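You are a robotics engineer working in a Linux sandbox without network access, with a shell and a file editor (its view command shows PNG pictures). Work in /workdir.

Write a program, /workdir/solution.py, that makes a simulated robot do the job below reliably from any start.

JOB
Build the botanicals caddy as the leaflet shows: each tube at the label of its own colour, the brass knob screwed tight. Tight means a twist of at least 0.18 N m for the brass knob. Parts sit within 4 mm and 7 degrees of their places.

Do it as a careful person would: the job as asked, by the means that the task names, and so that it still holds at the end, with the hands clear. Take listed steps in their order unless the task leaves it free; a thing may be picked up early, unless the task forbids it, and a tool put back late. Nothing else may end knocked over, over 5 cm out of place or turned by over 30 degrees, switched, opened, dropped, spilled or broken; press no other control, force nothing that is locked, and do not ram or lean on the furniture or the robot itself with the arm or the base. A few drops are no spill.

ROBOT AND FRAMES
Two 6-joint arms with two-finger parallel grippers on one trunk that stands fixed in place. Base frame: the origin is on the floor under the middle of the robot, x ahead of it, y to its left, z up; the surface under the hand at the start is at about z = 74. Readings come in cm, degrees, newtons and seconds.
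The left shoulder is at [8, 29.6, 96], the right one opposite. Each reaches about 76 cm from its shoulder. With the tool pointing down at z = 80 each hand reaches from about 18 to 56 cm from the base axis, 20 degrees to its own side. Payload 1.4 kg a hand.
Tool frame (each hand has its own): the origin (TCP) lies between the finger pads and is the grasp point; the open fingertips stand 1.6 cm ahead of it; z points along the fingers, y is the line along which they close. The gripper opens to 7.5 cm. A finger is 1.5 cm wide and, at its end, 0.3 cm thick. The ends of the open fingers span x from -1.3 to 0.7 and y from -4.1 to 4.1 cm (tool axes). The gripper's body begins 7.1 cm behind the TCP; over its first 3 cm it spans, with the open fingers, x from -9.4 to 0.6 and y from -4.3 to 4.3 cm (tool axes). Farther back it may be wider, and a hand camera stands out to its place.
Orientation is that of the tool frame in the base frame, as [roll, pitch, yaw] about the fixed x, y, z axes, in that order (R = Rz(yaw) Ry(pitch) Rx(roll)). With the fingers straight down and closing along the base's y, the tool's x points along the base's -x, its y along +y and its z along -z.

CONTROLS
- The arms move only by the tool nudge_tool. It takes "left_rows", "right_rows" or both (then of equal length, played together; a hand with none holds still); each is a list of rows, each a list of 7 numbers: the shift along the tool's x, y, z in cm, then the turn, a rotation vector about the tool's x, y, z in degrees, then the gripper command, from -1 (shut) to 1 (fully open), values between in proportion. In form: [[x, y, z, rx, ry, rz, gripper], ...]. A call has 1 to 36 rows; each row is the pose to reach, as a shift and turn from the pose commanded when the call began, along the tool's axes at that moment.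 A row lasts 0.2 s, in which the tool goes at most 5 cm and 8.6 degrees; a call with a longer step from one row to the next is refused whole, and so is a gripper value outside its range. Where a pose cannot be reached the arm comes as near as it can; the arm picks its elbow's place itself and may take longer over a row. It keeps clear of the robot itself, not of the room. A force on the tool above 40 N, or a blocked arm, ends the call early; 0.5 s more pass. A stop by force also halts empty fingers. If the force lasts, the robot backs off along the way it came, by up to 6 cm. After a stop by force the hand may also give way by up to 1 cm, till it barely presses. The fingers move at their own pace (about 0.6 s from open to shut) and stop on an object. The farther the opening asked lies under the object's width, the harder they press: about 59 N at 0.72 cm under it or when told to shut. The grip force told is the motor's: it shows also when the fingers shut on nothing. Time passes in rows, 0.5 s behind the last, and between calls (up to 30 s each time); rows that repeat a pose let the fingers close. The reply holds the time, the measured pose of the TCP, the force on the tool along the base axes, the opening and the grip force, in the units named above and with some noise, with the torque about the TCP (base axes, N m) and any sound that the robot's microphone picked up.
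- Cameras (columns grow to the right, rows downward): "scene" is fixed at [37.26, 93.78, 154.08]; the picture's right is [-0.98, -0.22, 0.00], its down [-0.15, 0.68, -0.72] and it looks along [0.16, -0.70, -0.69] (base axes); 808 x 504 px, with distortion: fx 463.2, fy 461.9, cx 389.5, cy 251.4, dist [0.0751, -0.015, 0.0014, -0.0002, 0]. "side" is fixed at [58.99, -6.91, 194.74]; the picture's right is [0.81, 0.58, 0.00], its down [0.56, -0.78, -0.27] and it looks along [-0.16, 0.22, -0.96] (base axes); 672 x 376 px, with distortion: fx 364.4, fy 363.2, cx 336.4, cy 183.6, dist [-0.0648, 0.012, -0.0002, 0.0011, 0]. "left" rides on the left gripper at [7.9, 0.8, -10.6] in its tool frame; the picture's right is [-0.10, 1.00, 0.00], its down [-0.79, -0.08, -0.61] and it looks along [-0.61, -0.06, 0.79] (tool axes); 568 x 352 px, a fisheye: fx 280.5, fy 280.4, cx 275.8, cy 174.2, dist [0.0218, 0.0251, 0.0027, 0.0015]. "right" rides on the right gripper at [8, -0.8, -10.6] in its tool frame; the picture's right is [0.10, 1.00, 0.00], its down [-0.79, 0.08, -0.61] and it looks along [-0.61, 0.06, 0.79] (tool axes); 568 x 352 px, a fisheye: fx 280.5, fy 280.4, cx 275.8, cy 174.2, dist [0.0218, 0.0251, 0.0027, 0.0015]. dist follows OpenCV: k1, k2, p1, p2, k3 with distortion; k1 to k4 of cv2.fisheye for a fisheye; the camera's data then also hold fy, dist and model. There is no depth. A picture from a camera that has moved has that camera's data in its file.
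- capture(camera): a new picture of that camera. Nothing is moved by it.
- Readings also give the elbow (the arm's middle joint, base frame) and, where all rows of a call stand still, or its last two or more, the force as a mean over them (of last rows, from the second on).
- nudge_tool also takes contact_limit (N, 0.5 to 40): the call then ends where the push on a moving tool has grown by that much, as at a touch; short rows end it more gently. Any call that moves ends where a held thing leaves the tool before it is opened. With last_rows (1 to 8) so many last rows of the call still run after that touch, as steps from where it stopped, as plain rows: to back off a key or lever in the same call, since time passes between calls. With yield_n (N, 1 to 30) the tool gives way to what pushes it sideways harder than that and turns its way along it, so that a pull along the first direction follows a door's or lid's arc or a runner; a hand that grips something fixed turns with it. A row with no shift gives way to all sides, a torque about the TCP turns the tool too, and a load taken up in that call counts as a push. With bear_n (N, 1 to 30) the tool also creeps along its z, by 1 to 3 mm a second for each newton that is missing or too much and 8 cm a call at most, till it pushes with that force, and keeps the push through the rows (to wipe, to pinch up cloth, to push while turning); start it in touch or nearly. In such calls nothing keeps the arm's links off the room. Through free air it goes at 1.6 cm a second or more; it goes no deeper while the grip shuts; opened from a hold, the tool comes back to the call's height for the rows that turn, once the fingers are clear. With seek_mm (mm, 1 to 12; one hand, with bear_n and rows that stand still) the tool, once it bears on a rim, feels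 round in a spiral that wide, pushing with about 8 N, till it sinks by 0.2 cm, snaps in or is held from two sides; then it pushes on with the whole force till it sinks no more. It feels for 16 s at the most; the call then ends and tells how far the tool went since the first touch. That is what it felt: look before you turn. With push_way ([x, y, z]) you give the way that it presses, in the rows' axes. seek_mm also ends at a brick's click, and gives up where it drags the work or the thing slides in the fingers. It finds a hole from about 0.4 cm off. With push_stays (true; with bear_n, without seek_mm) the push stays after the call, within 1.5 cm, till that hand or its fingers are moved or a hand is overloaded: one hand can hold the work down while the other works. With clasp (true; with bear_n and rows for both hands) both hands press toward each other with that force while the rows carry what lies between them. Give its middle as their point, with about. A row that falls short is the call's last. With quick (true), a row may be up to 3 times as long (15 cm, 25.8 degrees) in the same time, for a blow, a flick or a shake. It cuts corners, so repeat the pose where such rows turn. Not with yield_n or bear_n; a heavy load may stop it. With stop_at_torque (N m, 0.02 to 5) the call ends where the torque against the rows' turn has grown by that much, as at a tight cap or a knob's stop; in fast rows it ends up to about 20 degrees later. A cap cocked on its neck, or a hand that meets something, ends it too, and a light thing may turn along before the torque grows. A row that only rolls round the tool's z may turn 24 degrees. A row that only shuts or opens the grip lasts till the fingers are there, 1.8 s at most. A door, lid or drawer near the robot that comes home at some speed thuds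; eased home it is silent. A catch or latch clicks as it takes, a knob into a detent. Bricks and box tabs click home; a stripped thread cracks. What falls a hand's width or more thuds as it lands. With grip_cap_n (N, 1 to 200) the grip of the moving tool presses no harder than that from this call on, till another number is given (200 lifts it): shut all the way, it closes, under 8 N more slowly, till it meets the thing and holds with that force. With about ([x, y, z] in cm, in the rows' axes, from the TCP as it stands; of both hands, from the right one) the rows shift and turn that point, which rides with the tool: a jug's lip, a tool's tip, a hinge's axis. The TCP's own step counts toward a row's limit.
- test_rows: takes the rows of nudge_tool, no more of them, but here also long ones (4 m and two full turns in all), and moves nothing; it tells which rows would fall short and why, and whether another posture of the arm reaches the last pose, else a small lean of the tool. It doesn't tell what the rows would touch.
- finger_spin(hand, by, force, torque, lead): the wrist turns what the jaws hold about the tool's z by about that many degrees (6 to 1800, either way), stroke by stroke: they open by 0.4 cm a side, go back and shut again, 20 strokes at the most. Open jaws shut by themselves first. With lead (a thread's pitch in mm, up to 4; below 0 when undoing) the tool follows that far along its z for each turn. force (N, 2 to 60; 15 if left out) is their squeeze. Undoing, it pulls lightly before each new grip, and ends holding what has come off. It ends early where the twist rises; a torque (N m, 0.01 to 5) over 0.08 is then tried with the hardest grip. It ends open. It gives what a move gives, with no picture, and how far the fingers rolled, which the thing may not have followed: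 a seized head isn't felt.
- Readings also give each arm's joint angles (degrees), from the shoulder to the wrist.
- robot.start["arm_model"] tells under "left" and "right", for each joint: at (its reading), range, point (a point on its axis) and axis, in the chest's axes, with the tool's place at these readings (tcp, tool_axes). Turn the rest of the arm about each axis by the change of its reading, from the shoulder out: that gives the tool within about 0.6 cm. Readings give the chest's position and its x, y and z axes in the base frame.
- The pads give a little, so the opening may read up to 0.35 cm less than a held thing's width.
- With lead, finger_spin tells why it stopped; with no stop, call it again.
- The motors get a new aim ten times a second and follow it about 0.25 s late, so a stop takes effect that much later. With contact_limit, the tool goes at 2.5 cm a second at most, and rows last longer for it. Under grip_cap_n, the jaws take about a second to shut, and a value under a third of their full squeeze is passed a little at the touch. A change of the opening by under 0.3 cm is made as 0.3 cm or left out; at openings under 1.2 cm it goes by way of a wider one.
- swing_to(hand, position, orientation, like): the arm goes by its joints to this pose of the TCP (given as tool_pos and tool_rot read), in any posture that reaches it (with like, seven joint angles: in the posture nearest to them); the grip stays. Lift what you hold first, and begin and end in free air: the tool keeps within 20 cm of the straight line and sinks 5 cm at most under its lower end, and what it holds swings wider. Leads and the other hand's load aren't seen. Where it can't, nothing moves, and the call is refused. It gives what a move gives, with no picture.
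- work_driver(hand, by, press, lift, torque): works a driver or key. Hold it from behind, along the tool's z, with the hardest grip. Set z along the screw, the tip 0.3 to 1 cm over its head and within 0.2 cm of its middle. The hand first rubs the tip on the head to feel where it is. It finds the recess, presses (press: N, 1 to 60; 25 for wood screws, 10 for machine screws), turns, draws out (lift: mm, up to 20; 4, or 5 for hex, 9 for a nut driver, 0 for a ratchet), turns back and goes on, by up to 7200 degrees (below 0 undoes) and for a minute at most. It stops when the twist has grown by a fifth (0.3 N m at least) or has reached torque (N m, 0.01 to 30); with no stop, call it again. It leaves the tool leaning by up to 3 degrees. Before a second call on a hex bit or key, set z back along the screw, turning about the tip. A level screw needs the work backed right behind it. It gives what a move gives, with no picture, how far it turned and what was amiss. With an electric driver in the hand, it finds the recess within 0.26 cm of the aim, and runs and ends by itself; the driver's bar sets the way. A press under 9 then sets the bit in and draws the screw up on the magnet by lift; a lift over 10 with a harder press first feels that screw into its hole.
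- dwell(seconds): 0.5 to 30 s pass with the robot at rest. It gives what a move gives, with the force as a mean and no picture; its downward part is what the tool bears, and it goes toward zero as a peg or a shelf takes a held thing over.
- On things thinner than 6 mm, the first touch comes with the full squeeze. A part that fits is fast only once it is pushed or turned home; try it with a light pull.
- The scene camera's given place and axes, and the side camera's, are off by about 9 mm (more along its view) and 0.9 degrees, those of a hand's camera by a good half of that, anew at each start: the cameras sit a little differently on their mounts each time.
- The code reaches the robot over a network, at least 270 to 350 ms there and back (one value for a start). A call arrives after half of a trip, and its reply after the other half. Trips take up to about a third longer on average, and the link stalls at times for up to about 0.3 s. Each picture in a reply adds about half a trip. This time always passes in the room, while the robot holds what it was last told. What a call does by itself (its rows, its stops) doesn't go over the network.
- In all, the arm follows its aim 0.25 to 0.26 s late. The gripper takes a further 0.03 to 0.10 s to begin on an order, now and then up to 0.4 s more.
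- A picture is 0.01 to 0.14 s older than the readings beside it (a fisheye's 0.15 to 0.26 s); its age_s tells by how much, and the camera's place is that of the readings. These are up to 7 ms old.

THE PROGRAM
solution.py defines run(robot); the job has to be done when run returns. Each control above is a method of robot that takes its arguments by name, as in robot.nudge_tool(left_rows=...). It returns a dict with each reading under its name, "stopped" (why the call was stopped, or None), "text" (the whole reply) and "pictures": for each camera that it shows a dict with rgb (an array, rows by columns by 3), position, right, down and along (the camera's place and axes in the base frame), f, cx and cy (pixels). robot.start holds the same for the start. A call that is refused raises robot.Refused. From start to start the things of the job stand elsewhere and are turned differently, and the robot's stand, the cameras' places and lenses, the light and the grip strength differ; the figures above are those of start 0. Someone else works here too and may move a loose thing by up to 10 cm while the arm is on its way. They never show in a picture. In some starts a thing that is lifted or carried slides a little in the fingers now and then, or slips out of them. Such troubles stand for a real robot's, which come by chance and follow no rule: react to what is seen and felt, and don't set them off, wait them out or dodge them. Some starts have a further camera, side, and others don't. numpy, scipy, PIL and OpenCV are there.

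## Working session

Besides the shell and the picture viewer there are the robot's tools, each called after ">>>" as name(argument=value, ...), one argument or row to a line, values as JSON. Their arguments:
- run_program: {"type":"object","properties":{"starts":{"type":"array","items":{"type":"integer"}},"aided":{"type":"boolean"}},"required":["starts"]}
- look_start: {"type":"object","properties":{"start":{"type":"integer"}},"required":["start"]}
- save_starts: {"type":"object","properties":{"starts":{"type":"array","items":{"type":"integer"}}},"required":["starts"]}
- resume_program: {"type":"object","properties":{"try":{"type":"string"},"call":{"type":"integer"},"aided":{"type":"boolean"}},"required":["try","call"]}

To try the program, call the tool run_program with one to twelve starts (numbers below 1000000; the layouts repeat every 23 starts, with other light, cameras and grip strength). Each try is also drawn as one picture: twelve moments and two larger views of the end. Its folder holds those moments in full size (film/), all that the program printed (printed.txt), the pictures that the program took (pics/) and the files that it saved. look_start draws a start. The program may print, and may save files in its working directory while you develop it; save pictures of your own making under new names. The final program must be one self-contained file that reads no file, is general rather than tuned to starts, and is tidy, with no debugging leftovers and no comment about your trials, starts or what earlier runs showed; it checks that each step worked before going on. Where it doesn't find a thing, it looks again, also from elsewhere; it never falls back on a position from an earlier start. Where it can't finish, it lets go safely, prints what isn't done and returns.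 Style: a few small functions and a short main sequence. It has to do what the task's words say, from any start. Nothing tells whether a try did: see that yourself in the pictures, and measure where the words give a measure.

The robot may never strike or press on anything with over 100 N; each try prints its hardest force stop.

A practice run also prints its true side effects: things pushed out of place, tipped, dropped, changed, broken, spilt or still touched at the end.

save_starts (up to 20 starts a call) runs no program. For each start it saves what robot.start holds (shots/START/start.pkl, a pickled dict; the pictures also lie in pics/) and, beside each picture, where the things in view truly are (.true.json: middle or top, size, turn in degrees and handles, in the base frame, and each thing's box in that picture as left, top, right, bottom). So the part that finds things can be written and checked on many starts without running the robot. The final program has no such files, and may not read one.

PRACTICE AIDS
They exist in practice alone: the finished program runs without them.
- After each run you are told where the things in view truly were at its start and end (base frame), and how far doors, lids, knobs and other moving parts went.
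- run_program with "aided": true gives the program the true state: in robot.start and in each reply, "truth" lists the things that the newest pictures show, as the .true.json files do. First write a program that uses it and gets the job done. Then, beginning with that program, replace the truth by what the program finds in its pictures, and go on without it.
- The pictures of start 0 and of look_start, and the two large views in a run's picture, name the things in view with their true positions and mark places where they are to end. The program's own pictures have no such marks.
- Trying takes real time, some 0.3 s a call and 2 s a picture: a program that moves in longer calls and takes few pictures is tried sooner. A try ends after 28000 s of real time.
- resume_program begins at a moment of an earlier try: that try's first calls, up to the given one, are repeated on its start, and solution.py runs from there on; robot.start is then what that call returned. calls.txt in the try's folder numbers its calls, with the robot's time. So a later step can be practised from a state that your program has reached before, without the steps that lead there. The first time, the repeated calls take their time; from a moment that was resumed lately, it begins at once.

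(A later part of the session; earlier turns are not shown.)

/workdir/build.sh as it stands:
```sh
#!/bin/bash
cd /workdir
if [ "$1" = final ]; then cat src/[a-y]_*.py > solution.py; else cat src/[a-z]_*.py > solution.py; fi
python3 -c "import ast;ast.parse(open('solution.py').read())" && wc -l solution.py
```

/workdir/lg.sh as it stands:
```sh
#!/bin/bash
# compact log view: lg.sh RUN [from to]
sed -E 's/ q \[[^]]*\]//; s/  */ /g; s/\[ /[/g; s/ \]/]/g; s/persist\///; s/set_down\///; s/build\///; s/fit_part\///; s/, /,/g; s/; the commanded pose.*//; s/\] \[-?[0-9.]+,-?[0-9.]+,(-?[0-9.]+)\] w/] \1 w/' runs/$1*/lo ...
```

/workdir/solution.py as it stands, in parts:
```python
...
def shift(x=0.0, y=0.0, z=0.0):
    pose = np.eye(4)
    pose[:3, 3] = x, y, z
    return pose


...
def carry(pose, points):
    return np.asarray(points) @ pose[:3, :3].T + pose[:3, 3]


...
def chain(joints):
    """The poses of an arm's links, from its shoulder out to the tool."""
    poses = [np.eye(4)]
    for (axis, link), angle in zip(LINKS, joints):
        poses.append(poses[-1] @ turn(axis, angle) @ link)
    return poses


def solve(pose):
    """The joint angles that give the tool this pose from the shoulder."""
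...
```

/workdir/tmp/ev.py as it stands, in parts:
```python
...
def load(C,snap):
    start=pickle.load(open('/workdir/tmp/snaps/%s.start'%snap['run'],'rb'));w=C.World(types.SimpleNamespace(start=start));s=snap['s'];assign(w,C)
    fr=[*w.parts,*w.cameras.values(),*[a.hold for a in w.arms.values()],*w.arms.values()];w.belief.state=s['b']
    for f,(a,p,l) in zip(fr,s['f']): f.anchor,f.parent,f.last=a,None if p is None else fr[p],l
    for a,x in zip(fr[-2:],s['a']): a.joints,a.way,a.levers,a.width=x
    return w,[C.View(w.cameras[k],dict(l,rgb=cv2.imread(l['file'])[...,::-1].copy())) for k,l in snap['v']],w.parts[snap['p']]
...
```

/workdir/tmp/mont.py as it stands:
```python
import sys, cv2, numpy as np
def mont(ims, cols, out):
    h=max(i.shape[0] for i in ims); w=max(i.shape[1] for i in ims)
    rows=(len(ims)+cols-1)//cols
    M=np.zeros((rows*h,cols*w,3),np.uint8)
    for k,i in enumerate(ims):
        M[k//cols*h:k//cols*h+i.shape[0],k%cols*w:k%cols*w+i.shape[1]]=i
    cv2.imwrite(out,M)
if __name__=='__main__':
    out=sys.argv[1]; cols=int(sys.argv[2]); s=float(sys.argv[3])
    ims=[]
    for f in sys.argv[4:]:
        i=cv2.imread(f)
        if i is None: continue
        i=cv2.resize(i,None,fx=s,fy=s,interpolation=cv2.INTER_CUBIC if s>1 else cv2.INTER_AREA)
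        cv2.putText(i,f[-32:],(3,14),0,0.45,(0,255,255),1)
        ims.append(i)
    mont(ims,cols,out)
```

>>> run_program(
  starts=[118,144,146,150],
  aided=true,
)

```text
start 118: the program ran to its end; ended at 1290 s after 355 calls; force stops 0; side effects: none; picture: runs/025_start118/film.png
truly, at the start (base frame, cm): marble caddy base middle [57.7, 0.4, 81.1], turned 87.0 degrees; walnut sleeve middle [42.4, 48.2, 76.1], turned 169.0 degrees; walnut sleeve middle [63.2, 36.9, 76.1], turned 17.0 degrees; bamboo guide plate middle [43.6, 26.0, 75.2], turned 7.0 degrees; blue-capped pea flower tube middle [40.1, -21.8, 79.8], turned -96.0 degrees; red-capped hibiscus tube middle [55.1, -22.8, 79.8], turned -120.0 degrees; yellow-capped chamomile tube middle [38.3, -16.5, 79.8], turned -78.0 degrees; purple-capped lavender tube middle [56.5, -17.4, 79.8], turned -102.0 degrees; green-capped mint tube middle [36.5, -11.2, 79.8], turned -60.0 degrees; pink-capped rose tube middle [41.9, -27.1, 79.8], turned -51.0 degrees; orange-capped calendula tube middle [53.8, -28.3, 79.8], turned -75.0 degrees; brass knob middle [61.7, 19.7, 75.8], turned -46.0 degrees; bamboo tube holder middle [39.2, -19.2, 75.3], turned -71.0 degrees
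truly, at the end (base frame, cm): marble caddy base middle [57.6, 0.5, 81.1], turned 87.0 degrees; walnut sleeve middle [57.6, 0.4, 84.7], turned 117.0 degrees; bamboo guide plate middle [57.6, 0.4, 81.4], turned -16.0 degrees; blue-capped pea flower tube middle [40.1, -21.8, 79.8], turned -96.0 degrees; red-capped hibiscus tube middle [67.9, -9.8, 75.3], turned -61.0 degrees; yellow-capped chamomile tube middle [38.3, -16.5, 79.8], turned -78.0 degrees; purple-capped lavender tube middle [56.5, -17.4, 79.8], turned -103.0 degrees; green-capped mint tube middle [36.5, -11.2, 79.8], turned -60.0 degrees; pink-capped rose tube middle [41.9, -27.1, 79.8], turned -51.0 degrees; orange-capped calendula tube middle [73.4, -21.9, 75.3], turned 18.0 degrees; brass knob middle [57.6, 0.5, 89.3], turned -130.0 degrees; bamboo tube holder middle [39.2, -19.2, 75.3], turned -71.0 degrees; bamboo tube holder middle [55.0, -22.8, 75.3], turned -105.0 degrees
Looking again: the orange tube is not in the fingers.
Looking again: the orange tube is out of reach.
Looking again: the orange tube is out of reach.
Looking again: the orange tube is out of reach.
Looking again: the orange tube is out of reach.
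Looking again: the orange tube is out of reach.
Looking again: the orange tube is out of reach.
Looking again: the orange tube is out of reach.
Looking again: the orange tube is out of reach.
Looking again: the orange tube is out of reach.
FAILED there is no getting on with the orange tube
Looking again: the red tube is not in the fingers.
Looking again: the red tube is out of reach.
Looking again: the red tube is out of reach.
Looking again: the red tube is out of reach.
Looking again: the red tube is out of reach.
Looking again: the red tube is out of reach.
Looking again: the red tube is out of reach.
Looking again: the red tube is out of reach.
Looking again: the red tube is out of reach.
Looking again: the red tube is out of reach.
FAILED there is no getting on with the red tube
Looking again: the knob is not in the fingers.

start 144: the program ran to its end; ended at 1191 s after 430 calls; force stops 0; side effects: none; picture: runs/025_start144/film.png
truly, at the start (base frame, cm): marble caddy base middle [49.4, 5.0, 81.1], turned -102.0 degrees; walnut sleeve middle [38.4, 30.2, 76.1], turned -76.0 degrees; walnut sleeve middle [41.6, 39.0, 76.1], turned 47.0 degrees; bamboo guide plate middle [55.9, 32.0, 75.2], turned 90.0 degrees; blue-capped pea flower tube middle [43.5, -28.0, 79.8], turned -121.0 degrees; red-capped hibiscus tube middle [55.1, -21.4, 79.8], turned -121.0 degrees; yellow-capped chamomile tube middle [44.1, -22.4, 79.8], turned -103.0 degrees; purple-capped lavender tube middle [56.5, -16.0, 79.8], turned -103.0 degrees; green-capped mint tube middle [44.7, -16.8, 79.8], turned -85.0 degrees; pink-capped rose tube middle [42.9, -33.5, 79.8], turned -76.0 degrees; orange-capped calendula tube middle [53.7, -26.8, 79.8], turned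 -76.0 degrees; brass knob middle [56.0, 51.6, 75.8], turned 107.0 degrees; bamboo tube holder middle [43.8, -25.2, 75.3], turned -96.0 degrees; bamboo tube holder middle [55.1, -21.4, 75.3], turned -105.0 degrees
truly, at the end (base frame, cm): marble caddy base middle [49.4, 5.0, 81.1], turned -102.0 degrees; walnut sleeve middle [49.5, 5.0, 84.7], turned -93.0 degrees; bamboo guide plate middle [49.6, 4.9, 81.4], turned 52.0 degrees; blue-capped pea flower tube middle [43.4, -27.7, 79.8], turned -121.0 degrees; red-capped hibiscus tube middle [55.1, -21.4, 79.8], turned -121.0 degrees; yellow-capped chamomile tube middle [43.9, -22.3, 79.8], turned -104.0 degrees; purple-capped lavender tube middle [56.5, -16.0, 79.8], turned -103.0 degrees; green-capped mint tube middle [55.2, 6.3, 80.1], turned -61.0 degrees; pink-capped rose tube middle [51.9, 10.2, 80.1], turned -16.0 degrees; orange-capped calendula tube middle [53.7, -26.8, 79.8], turned -76.0 degrees; brass knob middle [49.5, 5.0, 89.3], turned 139.0 degrees; bamboo tube holder middle [43.7, -24.9, 75.3], turned -96.0 degrees; bamboo tube holder middle [55.1, -21.4, 75.3], turned -105.0 degrees
Looking again: the pink tube is not in the fingers.
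Looking again: the green tube is not in the fingers.
Looking again: the knob is not where it should be.
Looking again: the knob is not in the fingers.
Looking again: the knob needs another grasp.
Looking again: the knob is not in the fingers.
Looking again: the right arm was stopped on its way.

start 146: the program ran to its end; ended at 1325 s after 402 calls; force stops 0; side effects: none; picture: runs/025_start146/film.png
truly, at the start (base frame, cm): marble caddy base middle [47.0, 4.4, 81.1], turned -180.0 degrees; walnut sleeve middle [39.6, 31.7, 76.1], turned 69.0 degrees; walnut sleeve middle [57.5, 49.3, 76.1], turned 74.0 degrees; bamboo guide plate middle [62.0, 26.6, 75.2], turned -76.0 degrees; blue-capped pea flower tube middle [44.9, -22.4, 79.8], turned -115.0 degrees; red-capped hibiscus tube middle [61.0, -22.4, 79.8], turned -83.0 degrees; yellow-capped chamomile tube middle [44.9, -16.8, 79.8], turned -97.0 degrees; purple-capped lavender tube middle [58.8, -17.3, 79.8], turned -65.0 degrees; green-capped mint tube middle [44.8, -11.2, 79.8], turned -79.0 degrees; pink-capped rose tube middle [44.9, -28.0, 79.8], turned -70.0 degrees; orange-capped calendula tube middle [63.2, -27.6, 79.8], turned -38.0 degrees; brass knob middle [56.3, 41.1, 75.8], turned 27.0 degrees; bamboo tube holder middle [44.9, -19.6, 75.3], turned -90.0 degrees; bamboo lid middle [-6.0, -65.7, 74.9], turned -180.0 degrees
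truly, at the end (base frame, cm): marble caddy base middle [47.0, 4.4, 81.1], turned -180.0 degrees; walnut sleeve middle [47.1, 4.3, 84.9], turned 37.0 degrees; walnut sleeve middle [47.0, 4.3, 78.1], turned 33.0 degrees; bamboo guide plate middle [47.0, 4.3, 81.5], turned -78.0 degrees; blue-capped pea flower tube middle [47.1, 10.1, 80.1], turned -51.0 degrees; red-capped hibiscus tube middle [60.7, -22.5, 79.8], turned -81.0 degrees; yellow-capped chamomile tube middle [44.9, -16.8, 79.8], turned -97.0 degrees; purple-capped lavender tube middle [44.5, -0.9, 80.2], turned -11.0 degrees; green-capped mint tube middle [44.8, -11.2, 79.8], turned -79.0 degrees; pink-capped rose tube middle [44.9, -28.0, 79.8], turned -70.0 degrees; orange-capped calendula tube middle [63.1, -27.6, 79.8], turned -36.0 degrees; brass knob middle [51.1, 8.2, 81.7], turned 86.0 degrees; bamboo tube holder middle [44.9, -19.6, 75.3], turned -90.0 degrees; bamboo tube holder middle [60.7, -22.5, 75.3], turned -65.0 degrees
Looking again: the guide plate is not in the fingers.
Looking again: the purple tube is not in the fingers.
Looking again: the blue tube is not in the fingers.
Looking again: the knob is not in the fingers.
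Looking again: the knob is out of reach.
Looking again: the knob is out of reach.
Looking again: the knob is out of reach.
Looking again: the knob is out of reach.
Looking again: the knob is not where it should be.
Looking again: the knob is out of reach.
Looking again: the knob is out of reach.
Looking again: the knob is out of reach.
Looking again: the knob is out of reach.
FAILED there is no getting on with the knob

start 150: the program ran to its end; ended at 2614 s after 631 calls; force stops 0; side effects: bc rose on the floor; picture: runs/025_start150/film.png
truly, at the start (base frame, cm): marble caddy base middle [45.4, 4.3, 81.1], turned -92.0 degrees; walnut sleeve middle [48.7, 43.4, 76.1], turned -132.0 degrees; walnut sleeve middle [23.9, 18.5, 76.1], turned -66.0 degrees; bamboo guide plate middle [46.2, 28.3, 75.2], turned -85.0 degrees; blue-capped pea flower tube middle [37.5, -22.0, 79.8], turned -107.0 degrees; red-capped hibiscus tube middle [56.2, -20.5, 79.8], turned -110.0 degrees; yellow-capped chamomile tube middle [36.7, -16.4, 79.8], turned -89.0 degrees; purple-capped lavender tube middle [56.6, -14.9, 79.8], turned -92.0 degrees; green-capped mint tube middle [35.9, -10.9, 79.8], turned -71.0 degrees; pink-capped rose tube middle [38.2, -27.5, 79.8], turned -62.0 degrees; orange-capped calendula tube middle [55.8, -26.1, 79.8], turned -65.0 degrees; brass knob middle [52.7, 48.9, 75.8], turned -149.0 degrees; bamboo tube holder middle [37.1, -19.2, 75.3], turned -82.0 degrees; bamboo tube holder middle [56.2, -20.5, 75.3], turned -94.0 degrees
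truly, at the end (base frame, cm): marble caddy base middle [45.4, 4.2, 81.1], turned -92.0 degrees; walnut sleeve middle [45.5, 4.2, 78.1], turned 166.0 degrees; walnut sleeve middle [45.5, 4.3, 84.7], turned 137.0 degrees; bamboo guide plate middle [45.5, 4.3, 81.4], turned -144.0 degrees; blue-capped pea flower tube middle [37.4, -22.0, 79.8], turned -107.0 degrees; red-capped hibiscus tube middle [56.0, -20.5, 79.8], turned -109.0 degrees; yellow-capped chamomile tube middle [36.6, -16.4, 79.8], turned -89.0 degrees; purple-capped lavender tube middle [50.7, 1.5, 80.1], turned -51.0 degrees; green-capped mint tube middle [35.9, -10.9, 79.8], turned -71.0 degrees; orange-capped calendula tube middle [55.7, -26.1, 79.8], turned -65.0 degrees; brass knob middle [45.5, 4.2, 89.3], turned -57.0 degrees; bamboo tube holder middle [37.0, -19.2, 75.3], turned -82.0 degrees; bamboo tube holder middle [56.0, -20.5, 75.3], turned -93.0 degrees
Looking again: the sleeve is not where it should be.
Looking again: the pink tube is not in the fingers.
Looking again: the pink tube is nowhere to be seen.
Looking again: the pink tube is nowhere to be seen.
Looking again: the pink tube is nowhere to be seen.
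Looking again: the pink tube is nowhere to be seen.
Looking again: the pink tube is nowhere to be seen.
Looking again: the pink tube is not where it should be.
Looking again: the pink tube is not where it should be.
Looking again: the pink tube is nowhere to be seen.
Looking again: the pink tube is nowhere to be seen.
FAILED there is no getting on with the pink tube
Looking again: the purple tube is not in the fingers.
Looking again: the knob is not in the fingers.
Looking again: the left arm was stopped on its way.
```

```bash
cd /workdir; grep -h -A1 -B1 '!!' runs/025_start144/log.txt runs/025_start150/log.txt | sed -E 's/ q \[[^]]*\]//; s/  */ /g' | grep -v '^--' | grep -B1 '!!' | grep -v '^--' | cut -c1-260 | head -70
```

```text
 143 309.5 r persist/set_down/travel 31 [ 41.6 -34. 96.2] miss [ -9.07 -44.46 -4.07] F [-0.1, 0.6, -1.6] [0.0, -0.04, 0.01] w 0.0
 143 309.5 !! injected []
 202 448.4 r persist/set_down/travel 24 [ 43.3 -17.1 100.7] miss [-10.51 -23.18 0.14] F [-0.6, 0.4, -1.4] [0.02, -0.06, -0.04] w 0.0
 202 448.4 !! injected ['heard: thud']
 289 713.0 l persist/set_down/travel 44 [57.7 39.7 93.3] miss [ 9.59 35.56 0.89] F [-0.6, 0.5, -1.0] [-0.01, -0.01, -0.05] w 0.0
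 289 713.0 !! injected ['heard: thud']
 357 980.1 r persist/fetch/pick_up/move 7 [ 31.4 -11.1 77.2] miss [2. 0.45 1.16] F [-2.3, 0.1, 5.6] [0.05, -0.33, 0.0] w 5.39
 357 980.1 !! None ['the right forearm leant on something, up to 12 N']
 358 981.3 r persist/fetch/pick_up/trim 2 [ 31.6 -11. 77.2] miss [0.79 0.23 0.04] F [-0.5, 0.5, 6.4] [0.09, -0.27, 0.02] w 5.39
 358 981.3 !! None ['the right forearm leant on something, up to 12 N']
 359 982.6 r persist/fetch/pick_up/trim 2 [ 31.6 -11. 77.2] miss [0.61 0.17 0.04] F [-1.2, 0.9, 6.0] [0.1, -0.29, 0.06] w 5.39
 359 982.6 !! None ['the right forearm leant on something, up to 12 N']
 360 983.8 r persist/fetch/pick_up/trim 2 [ 31.6 -11. 77.1] miss [0.65 0.15 0.01] F [0.2, 0.0, 5.7] [0.14, -0.35, 0.04] w 5.39
 360 983.8 !! None ['the right forearm leant on something, up to 12 N']
 361 985.2 r persist/fetch/pick_up/trim 2 [ 31.7 -11. 77.1] miss [ 0.68 0.13 -0.02] F [-1.5, -0.1, 6.6] [0.1, -0.35, -0.02] w 5.39
 361 985.2 !! None ['the right forearm leant on something, up to 12 N']
 362 987.0 r persist/fetch/pick_up/take/grip 1 [ 31.7 -11. 77.1] F [-1.9, -0.6, 6.8] [0.06, -0.4, 0.01] w 3.07
 362 987.0 !! None ['the right forearm leant on something, up to 13 N']
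 363 989.7 r persist/fetch/pick_up/move 9 [ 31.1 -11.4 79.8] miss [-0.57 -0.32 -0.3 ] F [0.2, -0.9, -1.8] [-0.02, -0.1, 0.0] w 0.0
 363 989.7 !! stopped in row 9 (right hand): the held thing left the tool; the commanded pose is now the measured one ['the right forearm leant on something, up to 11 N', 'stopped in row 9 (right hand): the held thing left the tool; the commanded pose is now t
 396 1112.0 r persist/set_down/go_watch/travel 22 [ 37.1 -20.7 94.3] miss [-3.12 -4.37 1.43] F [0.1, 0.0, -0.2] [-0.08, 0.07, -0.06] w 7.47
 396 1112.0 !! None ['right hand out of reach, approached as far as the arm can: row 15 (row 15: the arm would meet the other arm; short by 1.2 cm and 3.0 degrees)']
 114 267.0 l stack_rod/persist/set_down/enter/lower/move 41 [46.9 2.8 92.3] miss [ 2.33 -1.26 -0.35] F [-6.2, 4.4, -4.4] [-0.38, -0.57, 0.03] w 2.23
 114 267.0 !! None ['left hand out of reach, approached as far as the arm can: row 24 (row 24: joint 4 at its end (1 is at the shoulder); short by 0.3 cm and 3.0 degrees)']
 193 456.4 r persist/set_down/travel 29 [ 46.1 9.3 100.5] miss [0.09 0.18 0.39] F [2.5, 1.2, 1.6] [-0.02, 0.01, -0.01] w 0.0
 193 456.4 !! injected []
 195 463.2 l persist/recover/survey/go_lookout/travel 22 [27.6 32. 97.7] miss [-0.16 -0.02 0.24] F [-0.9, -0.9, -2.2] [-0.03, -0.06, 0.01] w 7.45
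 195 463.2 !! None ['heard: thud']
 441 1853.0 r persist/set_down/travel 23 [ 54.9 -13.6 100.5] miss [ 5.37 -14.68 -0.02] F [2.6, 0.8, 0.9] [0.02, -0.01, -0.05] w 0.0
 441 1853.0 !! injected []
 521 2129.1 l persist/set_down/travel 31 [47. 21.6 93.5] miss [ 2.64 17.56 0.39] F [3.7, -0.1, 0.4] [-0.07, 0.06, 0.03] w 0.0
 521 2129.1 !! injected []
 576 2386.7 l persist/set_down/travel 45 [46.1 8.1 92.3] miss [ 1.55 4.28 -0.74] F [-1.6, 4.8, -1.4] [-0.07, 0.01, 0.02] w 3.05
 576 2386.7 !! None ['left hand out of reach, approached as far as the arm can: row 1 (row 1: the arm would meet the other arm; short by 0.9 cm and 4.0 degrees)']
```

```bash
cd /workdir; for f in runs/0[01]*/log.txt runs/020*/log.txt; do if ! grep -q INJECTED $f; then grep -H -B3 -E "left the tool|leaves the tool|slipped|has left|no longer" $f | sed -E 's/ q \[[^]]*\]//; s/  */ /g; s/runs\///; s/\/log.txt//' | cut -c1-200; fi; done | head -50
```

```text
010_start56- 63 148.5 l build/fit_part/persist/pick_up/move 9 [51.1 22.1 78.7] miss [-0.37 0.04 -0.46] F [-0.2, 0.3, -3.2] [0.04, -0.06, -0.04] w 2.5
010_start56- 64 150.4 TROUBLE the guide plate is not in the fingers
010_start56- 64 150.4 l build/fit_part/persist/set_down/travel 25 [51.5 22. 89.3] miss [-11.55 24.92 -3.45] F [-0.7, 0.3, -2.7] [0.04, -0.07, 0.0] w 0.0
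010_start56: 64 150.4 !! stopped in row 6 (left hand): the held thing left the tool; the commanded pose is now the measured one ['stopped in row 6 (left hand): the held thing left the tool; the comman
010_start62- 394 795.5 TROUBLE the knob doesn't go in
010_start62- 395 799.7 TROUBLE the knob is not in the fingers
010_start62- 395 799.7 l build/fit_part/persist/survey/go_lookout/travel 24 [32.2 25. 97.4] miss [ 4.52 -6.77 -0.42] F [-0.1, -1.3, -1.9] [0.0, -0.07, 0.07] w 0.0
010_start62: 395 799.7 !! stopped in row 17 (left hand): the held thing left the tool; the commanded pose is now the measured one ['heard: thud', 'stopped in row 17 (left hand): the held thing left th
010_start68- 465 1063.5 l build/persist/tighten/stroke/move 27 [53.3 -5.6 89.4] miss [-0.02 -0.01 0.04] F [-4.5, 7.7, -0.7] [-0.07, -0.03, 0.0] w 4.99
010_start68- 466 1065.3 l build/persist/tighten/stroke/grip 1 [53.3 -5.8 89.4] F [0.3, 0.3, 0.7] [-0.19, 0.0, -0.06] w 3.08
010_start68- 467 1069.0 l build/persist/tighten/stroke 23 [52.4 -5.7 89.7] miss [-1.18 -0.6 -0.39] F [0.0, -0.7, 0.5] [0.03, 0.04, 0.03] w 0.0
010_start68: 467 1069.0 !! stopped in row 12 (left hand): the held thing left the tool; the commanded pose is now the measured one ['stopped in row 12 (left hand): the held thing left the tool; the co
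--
010_start68- 476 1085.2 l build/persist/tighten/stroke/trim 2 [53.4 -5.5 89.2] miss [0.08 0.05 0.14] F [1.9, -1.3, 1.4] [0.0, -0.03, -0.02] w 4.98
010_start68- 477 1087.0 l build/persist/tighten/stroke/grip 1 [53.4 -5.6 89.2] F [-2.7, 4.5, 0.0] [-0.03, -0.08, -0.09] w 3.09
010_start68- 478 1093.5 l build/persist/tighten/stroke 23 [53.6 -2.5 88.3] miss [-0.2 2.45 -1.34] F [0.2, 0.3, 0.0] [0.01, 0.02, 0.01] w 0.0
010_start68: 478 1093.5 !! stopped in row 21 (left hand): the held thing left the tool; the commanded pose is now the measured one ['stopped in row 21 (left hand): the held thing left the tool; the co
--
010_start68- 480 1100.5 l build/persist/tighten/stroke/move 23 [53.1 -5.8 89.3] miss [-0.16 -0.2 -0.04] F [-5.3, 7.8, -0.2] [-0.06, 0.01, -0.04] w 5.05
010_start68- 481 1102.3 l build/persist/tighten/stroke/grip 1 [53.1 -5.8 89.4] F [0.0, 0.7, 1.4] [0.05, 0.1, -0.09] w 3.07
010_start68- 482 1105.9 l build/persist/tighten/stroke 23 [51.9 -5.8 88.6] miss [-1.55 -0.71 -1.59] F [0.4, -0.3, -0.6] [-0.02, 0.0, -0.02] w 0.0
010_start68: 482 1105.9 !! stopped in row 10 (left hand): the held thing left the tool; the commanded pose is now the measured one ['stopped in row 10 (left hand): the held thing left the tool; the co
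--
010_start68- 484 1110.7 l build/persist/tighten/stroke/move 12 [53.3 -5.5 89.4] miss [0.12 0.19 0.09] F [-3.2, 6.2, -1.3] [-0.04, -0.01, 0.0] w 5.03
010_start68- 485 1112.5 l build/persist/tighten/stroke/grip 1 [53.4 -5.7 89.6] F [1.3, -1.0, 2.0] [-0.11, 0.11, -0.12] w 3.1
010_start68- 486 1117.5 l build/persist/tighten/stroke 23 [52.9 -3.1 88.1] miss [-0.83 1.94 -1.9 ] F [1.4, -0.1, 0.4] [0.07, 0.05, -0.01] w 0.0
010_start68: 486 1117.5 !! stopped in row 16 (left hand): the held thing left the tool; the commanded pose is now the measured one ['stopped in row 16 (left hand): the held thing left the tool; the co
--
010_start68- 489 1124.7 l build/persist/tighten/stroke/trim 2 [53.2 -5.7 89.6] miss [ 0. -0.1 0.01] F [-3.1, 5.8, -0.5] [-0.02, 0.06, -0.07] w 5.0
010_start68- 490 1126.5 l build/persist/tighten/stroke/grip 1 [53.3 -5.8 89.7] F [-0.1, 1.6, 0.6] [-0.07, -0.02, 0.0] w 3.09
010_start68- 491 1130.6 l build/persist/tighten/stroke 23 [52. -5.9 88.9] miss [-1.5 -0.72 -1.31] F [-0.9, -0.4, -0.3] [0.1, 0.06, 0.05] w 0.0
010_start68: 491 1130.6 !! stopped in row 9 (left hand): the held thing left the tool; the commanded pose is now the measured one ['stopped in row 9 (left hand): the held thing left the tool; the comm
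--
010_start68- 493 1135.6 l build/persist/tighten/stroke/move 12 [53.2 -5.5 89.3] miss [ 0.08 0.17 -0.03] F [1.1, -1.1, -0.3] [0.04, 0.08, -0.05] w 4.97
010_start68- 494 1137.4 l build/persist/tighten/stroke/grip 1 [53.3 -5.7 89.2] F [1.7, -1.0, 1.5] [-0.05, 0.01, -0.09] w 3.09
010_start68- 495 1140.6 l build/persist/tighten/stroke 23 [52.4 -6.2 89.3] miss [-1.06 -1.03 -0.92] F [0.4, 0.3, -0.6] [-0.03, 0.06, -0.03] w 0.0
010_start68: 495 1140.6 !! stopped in row 10 (left hand): the held thing left the tool; the commanded pose is now the measured one ['stopped in row 10 (left hand): the held thing left the tool; the co
--
010_start68- 497 1145.4 l build/persist/tighten/stroke/move 12 [53.2 -5.7 89.3] miss [ 0.06 0.02 -0.03] F [-3.8, 5.1, -0.5] [-0.04, 0.01, -0.07] w 4.96
010_start68- 498 1147.2 l build/persist/tighten/stroke/grip 1 [53.3 -5.8 89.4] F [-2.9, 5.0, 0.4] [-0.1, -0.01, -0.04] w 3.07
010_start68- 499 1150.1 l build/persist/tighten/stroke 23 [52. -5.2 88.5] miss [-1.51 -0.1 -1.62] F [0.6, -2.0, 0.6] [0.06, 0.04, 0.1] w 0.0
010_start68: 499 1150.1 !! stopped in row 10 (left hand): the held thing left the tool; the commanded pose is now the measured one ['stopped in row 10 (left hand): the held thing left the tool; the co
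--
010_start68- 501 1155.0 l build/persist/tighten/stroke/move 12 [53.3 -5.4 89.2] miss [ 0.04 0.12 -0.08] F [-6.0, 7.7, -0.1] [-0.04, 0.03, -0.03] w 5.03
010_start68- 502 1156.3 l build/persist/tighten/stroke/grip 1 [53.3 -5.7 89.3] F [-0.7, 2.1, 0.6] [-0.08, 0.02, -0.08] w 3.1
010_start68- 503 1159.9 l build/persist/tighten/stroke 23 [52.3 -6.2 89.6] miss [-1.14 -1.04 -0.59] F [0.1, -1.5, -0.5] [0.05, 0.05, 0.07] w 0.0
010_start68: 503 1159.9 !! stopped in row 8 (left hand): the held thing left the tool; the commanded pose is now the measured one ['stopped in row 8 (left hand): the held thing left the tool; the comm
012_start114- 62 148.2 l build/fit_part/persist/pick_up/take/grip 1 [52.7 17.8 76.2] F [-1.6, 1.0, 1.9] [-0.09, -0.04, -0.01] w 2.35
012_start114- 63 151.1 TROUBLE the guide plate is not in the fingers
012_start114- 63 151.1 l build/fit_part/persist/pick_up/move 9 [52.8 17.8 79.4] miss [0.08 0.02 0.23] F [0.4, -1.1, -3.1] [0.0, -0.03, 0.0] w 0.0
```

```bash
cd /workdir; ./lg.sh 025_start150 92 135 | head -80
```

```text
 94 218.9 track base ok 17 37 18 36 37 16 at [44.54 3.89 81.14] tilt 0.0 | err [-0.86 -0.41 0.04] tt 0 yawerr 0.0
 95 224.2 l stack_rod/lower/move 14 [44.3 4.2 82.8] miss [0.06 0.13 0.1] F [-0.4,-0.2,0.7] 0.01 w 2.5
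 96 225.4 l stack_rod/let_go/grip 1 [44.4 4.1 82.8] F [-0.6,0.5,1.1] 0.03 w 3.6
 97 227.8 l stack_rod/let_go/move 7 [44.8 3.8 86.3] miss [0.34 -0.29 0.51] F [-1.0,0.3,-1.2] 0.02 w 3.6
 100 229.2 track base ok 49 48 49 48 49 48 at [44.55 3.89 81.14] tilt 0.0 | err [-0.85 -0.31 0.04] tt 0 yawerr 0.1
 100 229.2 track guide plate ok 64 52 64 53 52 64 at [44.52 3.82 81.49] tilt 0.2 | err [-0.03 -0.07 0.05] tt 0 yawerr -0.3
 100 229.2 PLAN left sleeve cost 7.8 tilt 0
 101 237.5 l stack_rod/fetch/pick_up/travel 24 [23.3 17.9 84.4] miss [0.4 -0.41 0.19] F [0.0,1.0,1.8] -0.01 w 4.6
 103 238.9 track sleeve ok 20 20 at [22.98 18.18 76.1] tilt 0.1 | err [-0.07 -0.01 -0.04] tt 0
 104 242.1 l stack_rod/fetch/pick_up/move 8 [22.7 18.3 79.3] miss [-0.06 -0.06 0.06] F [0.3,0.0,0.8] -0.05 w 4.6
 106 243.4 track sleeve ok 21 22 at [22.97 18.17 76.09] tilt 0.2 | err [-0.08 -0.02 -0.04] tt 0
 107 246.4 l stack_rod/fetch/pick_up/move 7 [22.9 18.3 77.6] miss [0.07 -0.01 -0.06] F [0.3,-0.9,0.9] 0.0 w 4.6
 108 247.7 l stack_rod/fetch/pick_up/take/grip 1 [22.9 18.3 77.6] F [0.9,0.7,3.4] 0.04 w 2.23
 109 250.3 l stack_rod/fetch/pick_up/move 9 [23. 18.2 80.7] miss [0.2 0.01 0.17] F [0.4,0.2,-0.5] 0.02 w 2.23
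 110 257.7 l stack_rod/travel 32 [44.4 3.7 94.3] miss [-0.04 -0.06 0.23] F [-4.5,2.7,-2.3] -0.05 w 2.23
 113 259.0 track base ok 50 51 50 51 51 50 at [44.56 3.87 81.14] tilt 0.0 | err [-0.84 -0.33 0.04] tt 0 yawerr 0.1
 113 259.0 track sleeve ok 9 5 10 5 5 9 at [44.58 3.77 92.83] tilt 6.1 | err [-0.08 -0. -0.11] tt 6
 114 267.0 l stack_rod/enter/lower/move 41 [46.9 2.8 92.3] miss [2.33 -1.26 -0.35] F [-6.2,4.4,-4.4] 0.03 w 2.23
 114 267.0 !! None ['left hand out of reach,approached as far as the arm can: row 24 (row 24: joint 4 at its end (1 is at the shoulder); short by 0.3 cm and 3.0 degrees)'
 117 268.4 track base ok 41 50 41 49 50 41 at [44.58 3.85 81.13] tilt 0.0 | err [-0.82 -0.35 0.03] tt 0 yawerr 0.1
 117 268.4 track sleeve ok 8 5 9 4 5 7 at [47.14 2.52 90.83] tilt 11.0 | err [0.07 -0.13 0.1] tt 11
 118 274.9 l stack_rod/enter/lower/move 19 [42.8 5. 92.5] miss [-1.87 1.11 0.04] F [3.3,-3.5,-0.8] 0.05 w 2.23
 119 276.2 l stack_rod/enter/trim 2 [42.8 5.3 92.5] miss [-0.82 0.56 0.01] F [5.2,-3.8,-0.5] 0.06 w 2.23
 120 277.5 l stack_rod/enter/trim 2 [42.7 5.5 92.6] miss [-0.86 0.71 0.07] F [4.5,-2.9,0.9] 0.03 w 2.23
 121 278.9 l stack_rod/enter/trim 2 [42.8 5.4 92.8] miss [-0.47 0.41 0.26] F [1.8,-0.8,0.0] 0.01 w 2.23
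 122 280.1 l stack_rod/enter/trim 2 [42.5 5.4 92.6] miss [-0.98 0.56 -0.23] F [-1.4,1.6,-1.2] 0.01 w 2.23
 123 284.8 l stack_rod/enter/lower/move 19 [41.7 6.1 89.9] miss [-2.94 2.17 -0.76] F [2.6,-2.4,-0.3] -0.03 w 2.23
 126 286.2 track base ok 52 48 54 46 49 52 at [44.59 3.86 81.14] tilt 0.0 | err [-0.81 -0.34 0.04] tt 0 yawerr 0.0
 127 291.1 l stack_rod/lower/move 11 [41.1 6.5 85.9] miss [-3.53 2.53 -0.54] F [1.5,-0.9,-0.4] 0.03 w 2.23
 128 292.3 l stack_rod/let_go/grip 1 [41. 6.5 85.8] F [3.0,-0.9,-0.5] -0.02 w 3.33
 129 294.6 l stack_rod/let_go/move 7 [38.2 8.9 90.1] miss [-2.95 2.46 1.12] F [-1.0,1.4,-2.7] 0.03 w 3.33
 132 295.9 track base ok 57 46 57 45 45 57 at [44.59 3.85 81.14] tilt 0.0 | err [-0.81 -0.35 0.04] tt 0 yawerr -0.0
 132 295.9 track sleeve LOST 0 0 0 0 0 0 at [44.48 3.79 84.75] tilt 1.0 | err [-0.21 -0.06 6.61] tt 0
 132 295.9 TROUBLE the sleeve is not where it should be
 133 306.2 l stack_rod/recover/survey/go_lookout/travel 35 [26.1 33.4 101.5] miss [-1.47 1.43 3.81] F [0.9,-0.2,0.3] -0.02 w 3.33
 135 312.7 r stack_rod/recover/survey/go_lookout/travel 22 [27.7 -31.9 97.6] miss [-0.03 0.02 0.1] F [-1.5,0.7,-1.9] 0.02 w 7.5
```

```bash
cd /workdir; ./lg.sh 025_start144 289 372 | grep -v 'track .* tube' | head -70
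```

```text
 289 713.0 TROUBLE the knob is not in the fingers
 289 713.0 l travel 44 [57.7 39.7 93.3] miss [9.59 35.56 0.89] F [-0.6,0.5,-1.0] -0.05 w 0.0
 289 713.0 !! injected ['heard: thud']
 290 714.5 l recover/free_hand/grip 1 [57.8 39.8 93.7] F [-3.7,-1.4,-1.0] -0.05 w 5.02
 291 719.7 l recover/survey/go_lookout/travel 22 [31.7 21.8 103.1] miss [0.19 -0.33 0.77] F [2.1,0.3,1.0] 0.0 w 5.02
 293 725.6 r recover/survey/go_lookout/travel 20 [31.7 -21.9 102.4] miss [0.09 0.17 0.09] F [0.3,0.4,-1.6] 0.01 w 7.47
 298 727.0 track base ok 66 34 56 62 66 34 56 62 63 56 33 66 at [48.65 4.68 81.12] tilt 0.0 | err [-0.75 -0.32 0.02] tt 0 yawerr -0.4
 298 727.0 find knob at [35.2 36.16 75.52] tilt 179.7 | err [-0.05 0.18 -0.3] tt 180
 299 764.1 l recover/inspect/travel 20 [31.9 35.4 82.] miss [-0.14 0.02 -0.06] F [0.3,0.0,1.4] 0.0 w 7.5
 304 765.4 find knob at [35.32 36.15 75.55] tilt 177.4 | err [0. 0.18 -0.28] tt 180
 305 802.0 l recover/inspect/go_lookout/travel 18 [27.7 32.2 97.5] miss [-0.05 0.02 0.07] F [0.1,1.0,-1.4] 0.04 w 7.5
 305 802.0 PLAN left knob cost inf 
 305 802.0 PLAN right knob cost inf 
 305 802.0 PLAN left knob cost 85.3 tilt 135
 305 802.0 PLAN right knob cost 83.0 
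 307 831.3 l fetch/pick_up/travel 42 [34.3 38.4 81.4] miss [-0.24 -0.04 -0.16] F [0.8,-0.7,1.4] 0.01 w 5.39
 312 832.6 track knob ok 17 13 0 23 17 13 0 23 24 0 14 17 at [35.28 36.14 75.56] tilt 177.8 | err [-0.04 0.17 -0.27] tt 180
 313 837.6 l fetch/pick_up/move 7 [34.8 37.1 77.3] miss [-0.11 0.01 -0.02] F [0.4,1.0,1.0] -0.02 w 5.39
 318 839.0 track knob ok 16 12 0 25 16 12 0 25 25 0 12 16 at [35.27 36.15 75.55] tilt 178.0 | err [-0.05 0.18 -0.27] tt 180
 319 843.8 l fetch/pick_up/move 6 [35. 37.1 76.6] miss [0.07 0.15 0.82] F [-4.7,-0.6,8.6] 0.46 w 5.36
 320 845.0 l fetch/pick_up/trim 2 [35.1 37. 76.9] miss [0.09 0.17 0.08] F [-2.7,-0.5,7.1] 0.35 w 5.39
 321 846.2 l fetch/pick_up/trim 2 [35.1 37. 76.9] miss [0.13 0.11 -0.08] F [-2.2,2.0,6.4] 0.28 w 5.39
 322 847.5 l fetch/pick_up/trim 2 [35.1 37. 76.9] miss [0.11 0.09 -0.05] F [-2.8,2.1,6.3] 0.27 w 5.39
 323 848.8 l fetch/pick_up/trim 2 [35.1 37. 76.9] miss [0.1 0.12 -0.06] F [-2.1,1.5,6.5] 0.19 w 5.39
 324 850.6 l fetch/pick_up/take/grip 1 [35.1 36.9 76.9] F [0.3,1.5,4.9] 0.07 w 3.04
 325 853.2 l fetch/pick_up/move 9 [35. 36.8 79.6] miss [-0.03 -0.14 -0.32] F [0.2,2.1,-3.0] -0.05 w 3.04
 327 866.8 l park/travel 58 [28.2 -9.2 78.1] miss [-0.31 0.1 -1.28] F [0.1,0.3,0.9] 0.0 w 3.04
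 328 869.2 l park/lower/move 8 [28.5 -9.4 76.4] miss [-0.03 0.06 0.04] F [-0.1,0.2,2.5] 0.01 w 3.04
 329 870.5 l park/let_go/grip 1 [28.7 -9.7 76.6] F [-0.4,0.1,1.3] -0.01 w 4.15
 330 872.8 l park/let_go/move 7 [28.6 -9.6 79.5] miss [-0.02 0.12 -0.08] F [1.2,-1.7,-2.7] 0.07 w 4.15
 330 872.8 TROUBLE the knob needs another grasp
 331 878.7 l recover/survey/go_lookout/travel 25 [25.7 19.8 94.6] miss [-0.22 -0.17 0.13] F [0.7,-1.4,1.2] 0.01 w 4.15
 332 881.4 r recover/survey/go_lookout/travel 9 [31.5 -22. 102.1] miss [-0.03 0.03 -0.27] F [-0.4,0.4,1.0] 0.03 w 7.47
 337 882.7 track base ok 66 31 55 36 67 32 55 36 36 57 31 66 at [48.71 4.68 81.12] tilt 0.0 | err [-0.69 -0.32 0.02] tt 0 yawerr -0.5
 337 882.7 find knob at [29.09 -10.5 75.65] tilt 84.9 | err [-0.21 0.11 0.02] tt 90
 338 919.6 r recover/inspect/travel 19 [26. -11.1 82.2] miss [0.06 -0. 0.13] F [0.8,-0.5,0.9] 0.0 w 7.47
 343 921.0 find knob at [29.06 -10.55 75.73] tilt 92.2 | err [-0.24 0.05 0.11] tt 90
 344 958.0 r recover/inspect/go_lookout/travel 20 [27.7 -32. 97.3] miss [-0.03 -0.03 -0.11] F [-2.2,0.5,-1.6] -0.04 w 7.47
 344 958.0 PLAN left knob cost 22.2 tilt 90
 344 958.0 PLAN right knob cost 12.5 tilt 55
 344 958.0 PLAN left knob cost 7.2 
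 344 958.0 PLAN right knob cost 4.5 
 345 967.3 r fetch/pick_up/travel 32 [30.1 -13.1 82.2] miss [0.06 -0.1 -0.03] F [0.0,-1.3,1.5] 0.03 w 5.39
 350 968.6 track knob ok 0 17 2 27 0 17 2 27 28 2 16 0 at [29.07 -10.57 75.74] tilt 92.5 | err [-0.23 0.03 0.12] tt 90
 351 973.6 r fetch/pick_up/move 7 [30. -11.5 77.9] miss [0.58 0.01 0.26] F [-1.9,-0.6,3.2] 0.03 w 5.39
 356 975.0 track knob ok 0 0 0 27 0 0 0 27 27 0 0 0 at [29.07 -10.61 75.75] tilt 92.5 | err [-0.23 -0. 0.13] tt 90
 357 980.1 r fetch/pick_up/move 7 [31.4 -11.1 77.2] miss [2. 0.45 1.16] F [-2.3,0.1,5.6] 0.0 w 5.39
 357 980.1 !! None ['the right forearm leant on something,up to 12 N']
 358 981.3 r fetch/pick_up/trim 2 [31.6 -11. 77.2] miss [0.79 0.23 0.04] F [-0.5,0.5,6.4] 0.02 w 5.39
 358 981.3 !! None ['the right forearm leant on something,up to 12 N']
 359 982.6 r fetch/pick_up/trim 2 [31.6 -11. 77.2] miss [0.61 0.17 0.04] F [-1.2,0.9,6.0] 0.06 w 5.39
 359 982.6 !! None ['the right forearm leant on something,up to 12 N']
 360 983.8 r fetch/pick_up/trim 2 [31.6 -11. 77.1] miss [0.65 0.15 0.01] F [0.2,0.0,5.7] 0.04 w 5.39
 360 983.8 !! None ['the right forearm leant on something,up to 12 N']
 361 985.2 r fetch/pick_up/trim 2 [31.7 -11. 77.1] miss [0.68 0.13 -0.02] F [-1.5,-0.1,6.6] -0.02 w 5.39
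 361 985.2 !! None ['the right forearm leant on something,up to 12 N']
 362 987.0 r fetch/pick_up/take/grip 1 [31.7 -11. 77.1] F [-1.9,-0.6,6.8] 0.01 w 3.07
 362 987.0 !! None ['the right forearm leant on something,up to 13 N']
 363 989.7 TROUBLE the knob is not in the fingers
 363 989.7 r fetch/pick_up/move 9 [31.1 -11.4 79.8] miss [-0.57 -0.32 -0.3] F [0.2,-0.9,-1.8] 0.0 w 0.0
 363 989.7 !! stopped in row 9 (right hand): the held thing left the tool
 364 991.2 r recover/free_hand/grip 1 [31.1 -11.3 79.8] F [0.9,0.2,-0.6] -0.01 w 4.96
 365 995.9 l recover/survey/go_lookout/travel 19 [31.9 44.1 100.3] miss [0.4 0.08 -0.02] F [-1.5,-2.2,-0.6] 0.02 w 4.15
 367 1005.3 r recover/survey/go_lookout/travel 38 [24.8 -20.7 94.7] miss [-1.09 -0.57 0.09] F [0.8,0.7,1.1] -0.05 w 4.96
```

```bash
cd /workdir/tmp; cat pv.py; python3 pv.py 025s144 356:s 356:l 356:r 2>&1 | tail -3; python3 - <<'E'
import pickle,numpy as np
st,ops=pickle.load(open('/workdir/runs/025_start144/ops.pkl','rb'))
on=False;k=0
for o in ops:
    if o[0]=='capture' and o[3]==356: on=True
    if on and o[0]=='read' and o[1]=='right':
        print({a:b for a,b in o[2].items() if 'force' not in a and 'moment' not in a}); k+=1
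        if k>0:break
E
```

```text
"""pv.py run call:cam ..."""
import pickle,glob,os,cv2,sys
from mont import mont
run=sys.argv[1].replace('s','_start');start,ops=pickle.load(open(f'/workdir/runs/{run}/ops.pkl','rb'));ims=[]
files=iter(sorted((f for f in glob.glob(f'/workdir/runs/{run}/pics/*.png') if not os.path.basename(f).startswith('000')),key=lambda f:int(os.path.basename(f).split('_')[0])))
for o in ops:
    if o[0]=='capture':
        for k,l in o[1]:
            f=next(files)
            if any(a.split(':')[0]==str(o[3]) and k.startswith((a+':').split(':')[1]) for a in sys.argv[2:]):
                i=cv2.resize(cv2.imread(f),(568,352));i=i[::-1,::-1].copy() if k in('left','right') else i;cv2.putText(i,'%d %s'%(o[3],k),(3,16),0,.5,(0,0,255),2);ims.append(i)
mont(ims,2,'a.png')
{'right_tool_pos': [31.9, -10.59, 77.64], 'right_tool_rot': [167.7, -36.8, 116.4], 'right_width': 5.39, 'right_joint angles': [11.8, 34.5, 0.0, 131.6, 9.6, 51.7, 81.0], 'right_elbow': [22.6, -26.49, 117.71], "right joints allow a turn about the tool's z of": [30.0, -210.0]}
```

View /workdir/tmp/a.png

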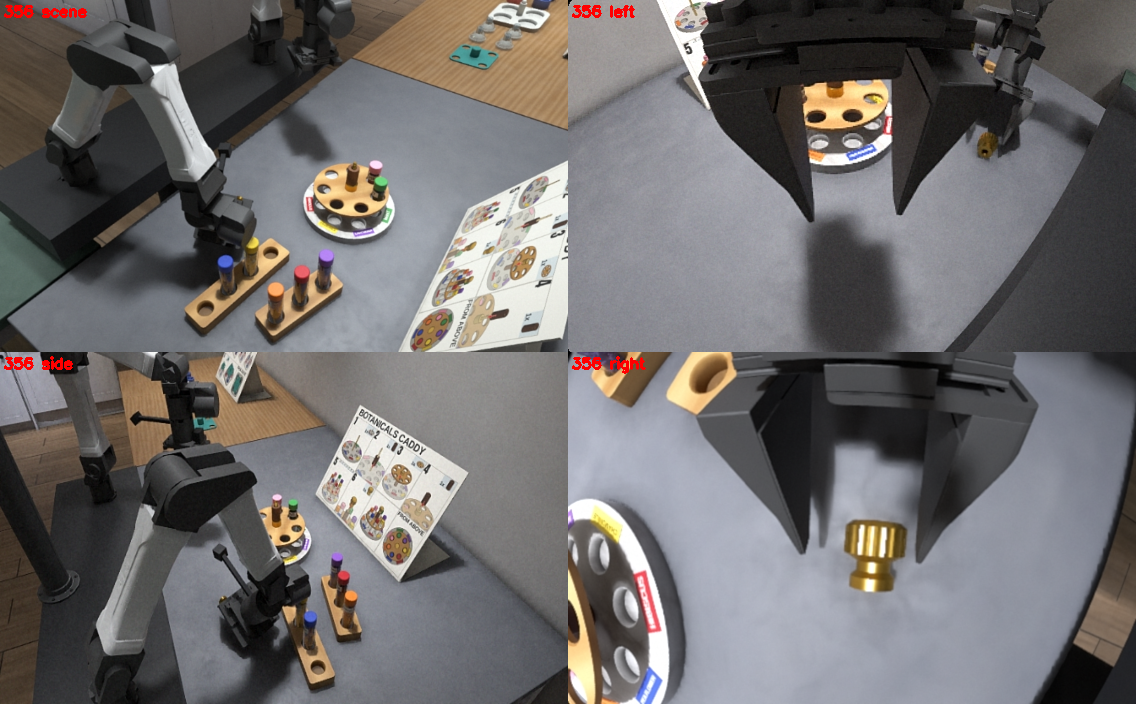

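```bash
cd /workdir; ./build.sh final; python3 - <<'E'
from solution import *
np.set_printoptions(suppress=True,precision=1)
P=chain([11.8,34.5,131.6,9.6,51.7,81.0]); sh=np.array([6,-30,96])
pose=shift(31.9,-10.59,77.64); pose[:3,:3]=Rotation.from_euler('xyz',[167.7,-36.8,116.4],degrees=True).as_matrix()
q=solve(inv(shift(*sh))@pose); print(q); P=chain(q)
for p in P: print(p[:3,3]+sh, carry(inv(shift(*sh)@p),np.array([43.4,-22.7,85])))
E
```

```text
1371 solution.py
[ 11.7  34.5 117.8  23.4 -38.3  80.9]
[  6. -30.  96.] [ 37.4   7.3 -11. ]
[  8.  -29.6  96. ] [ 36.1  -0.5 -11. ]
[ 22.6 -26.5 117.7] [ 36.   -0.5 -15. ]
[ 34.1 -24.2  95.4] [-3.5 -0.5 13.6]
[ 34.6 -24.1  88. ] [-8.6 -0.5  3.7]
[ 34.6 -24.1  88. ] [-8.6 -2.6  2.6]
[ 31.9 -10.6  77.6] [ -8.4   8.1 -14.1]
```

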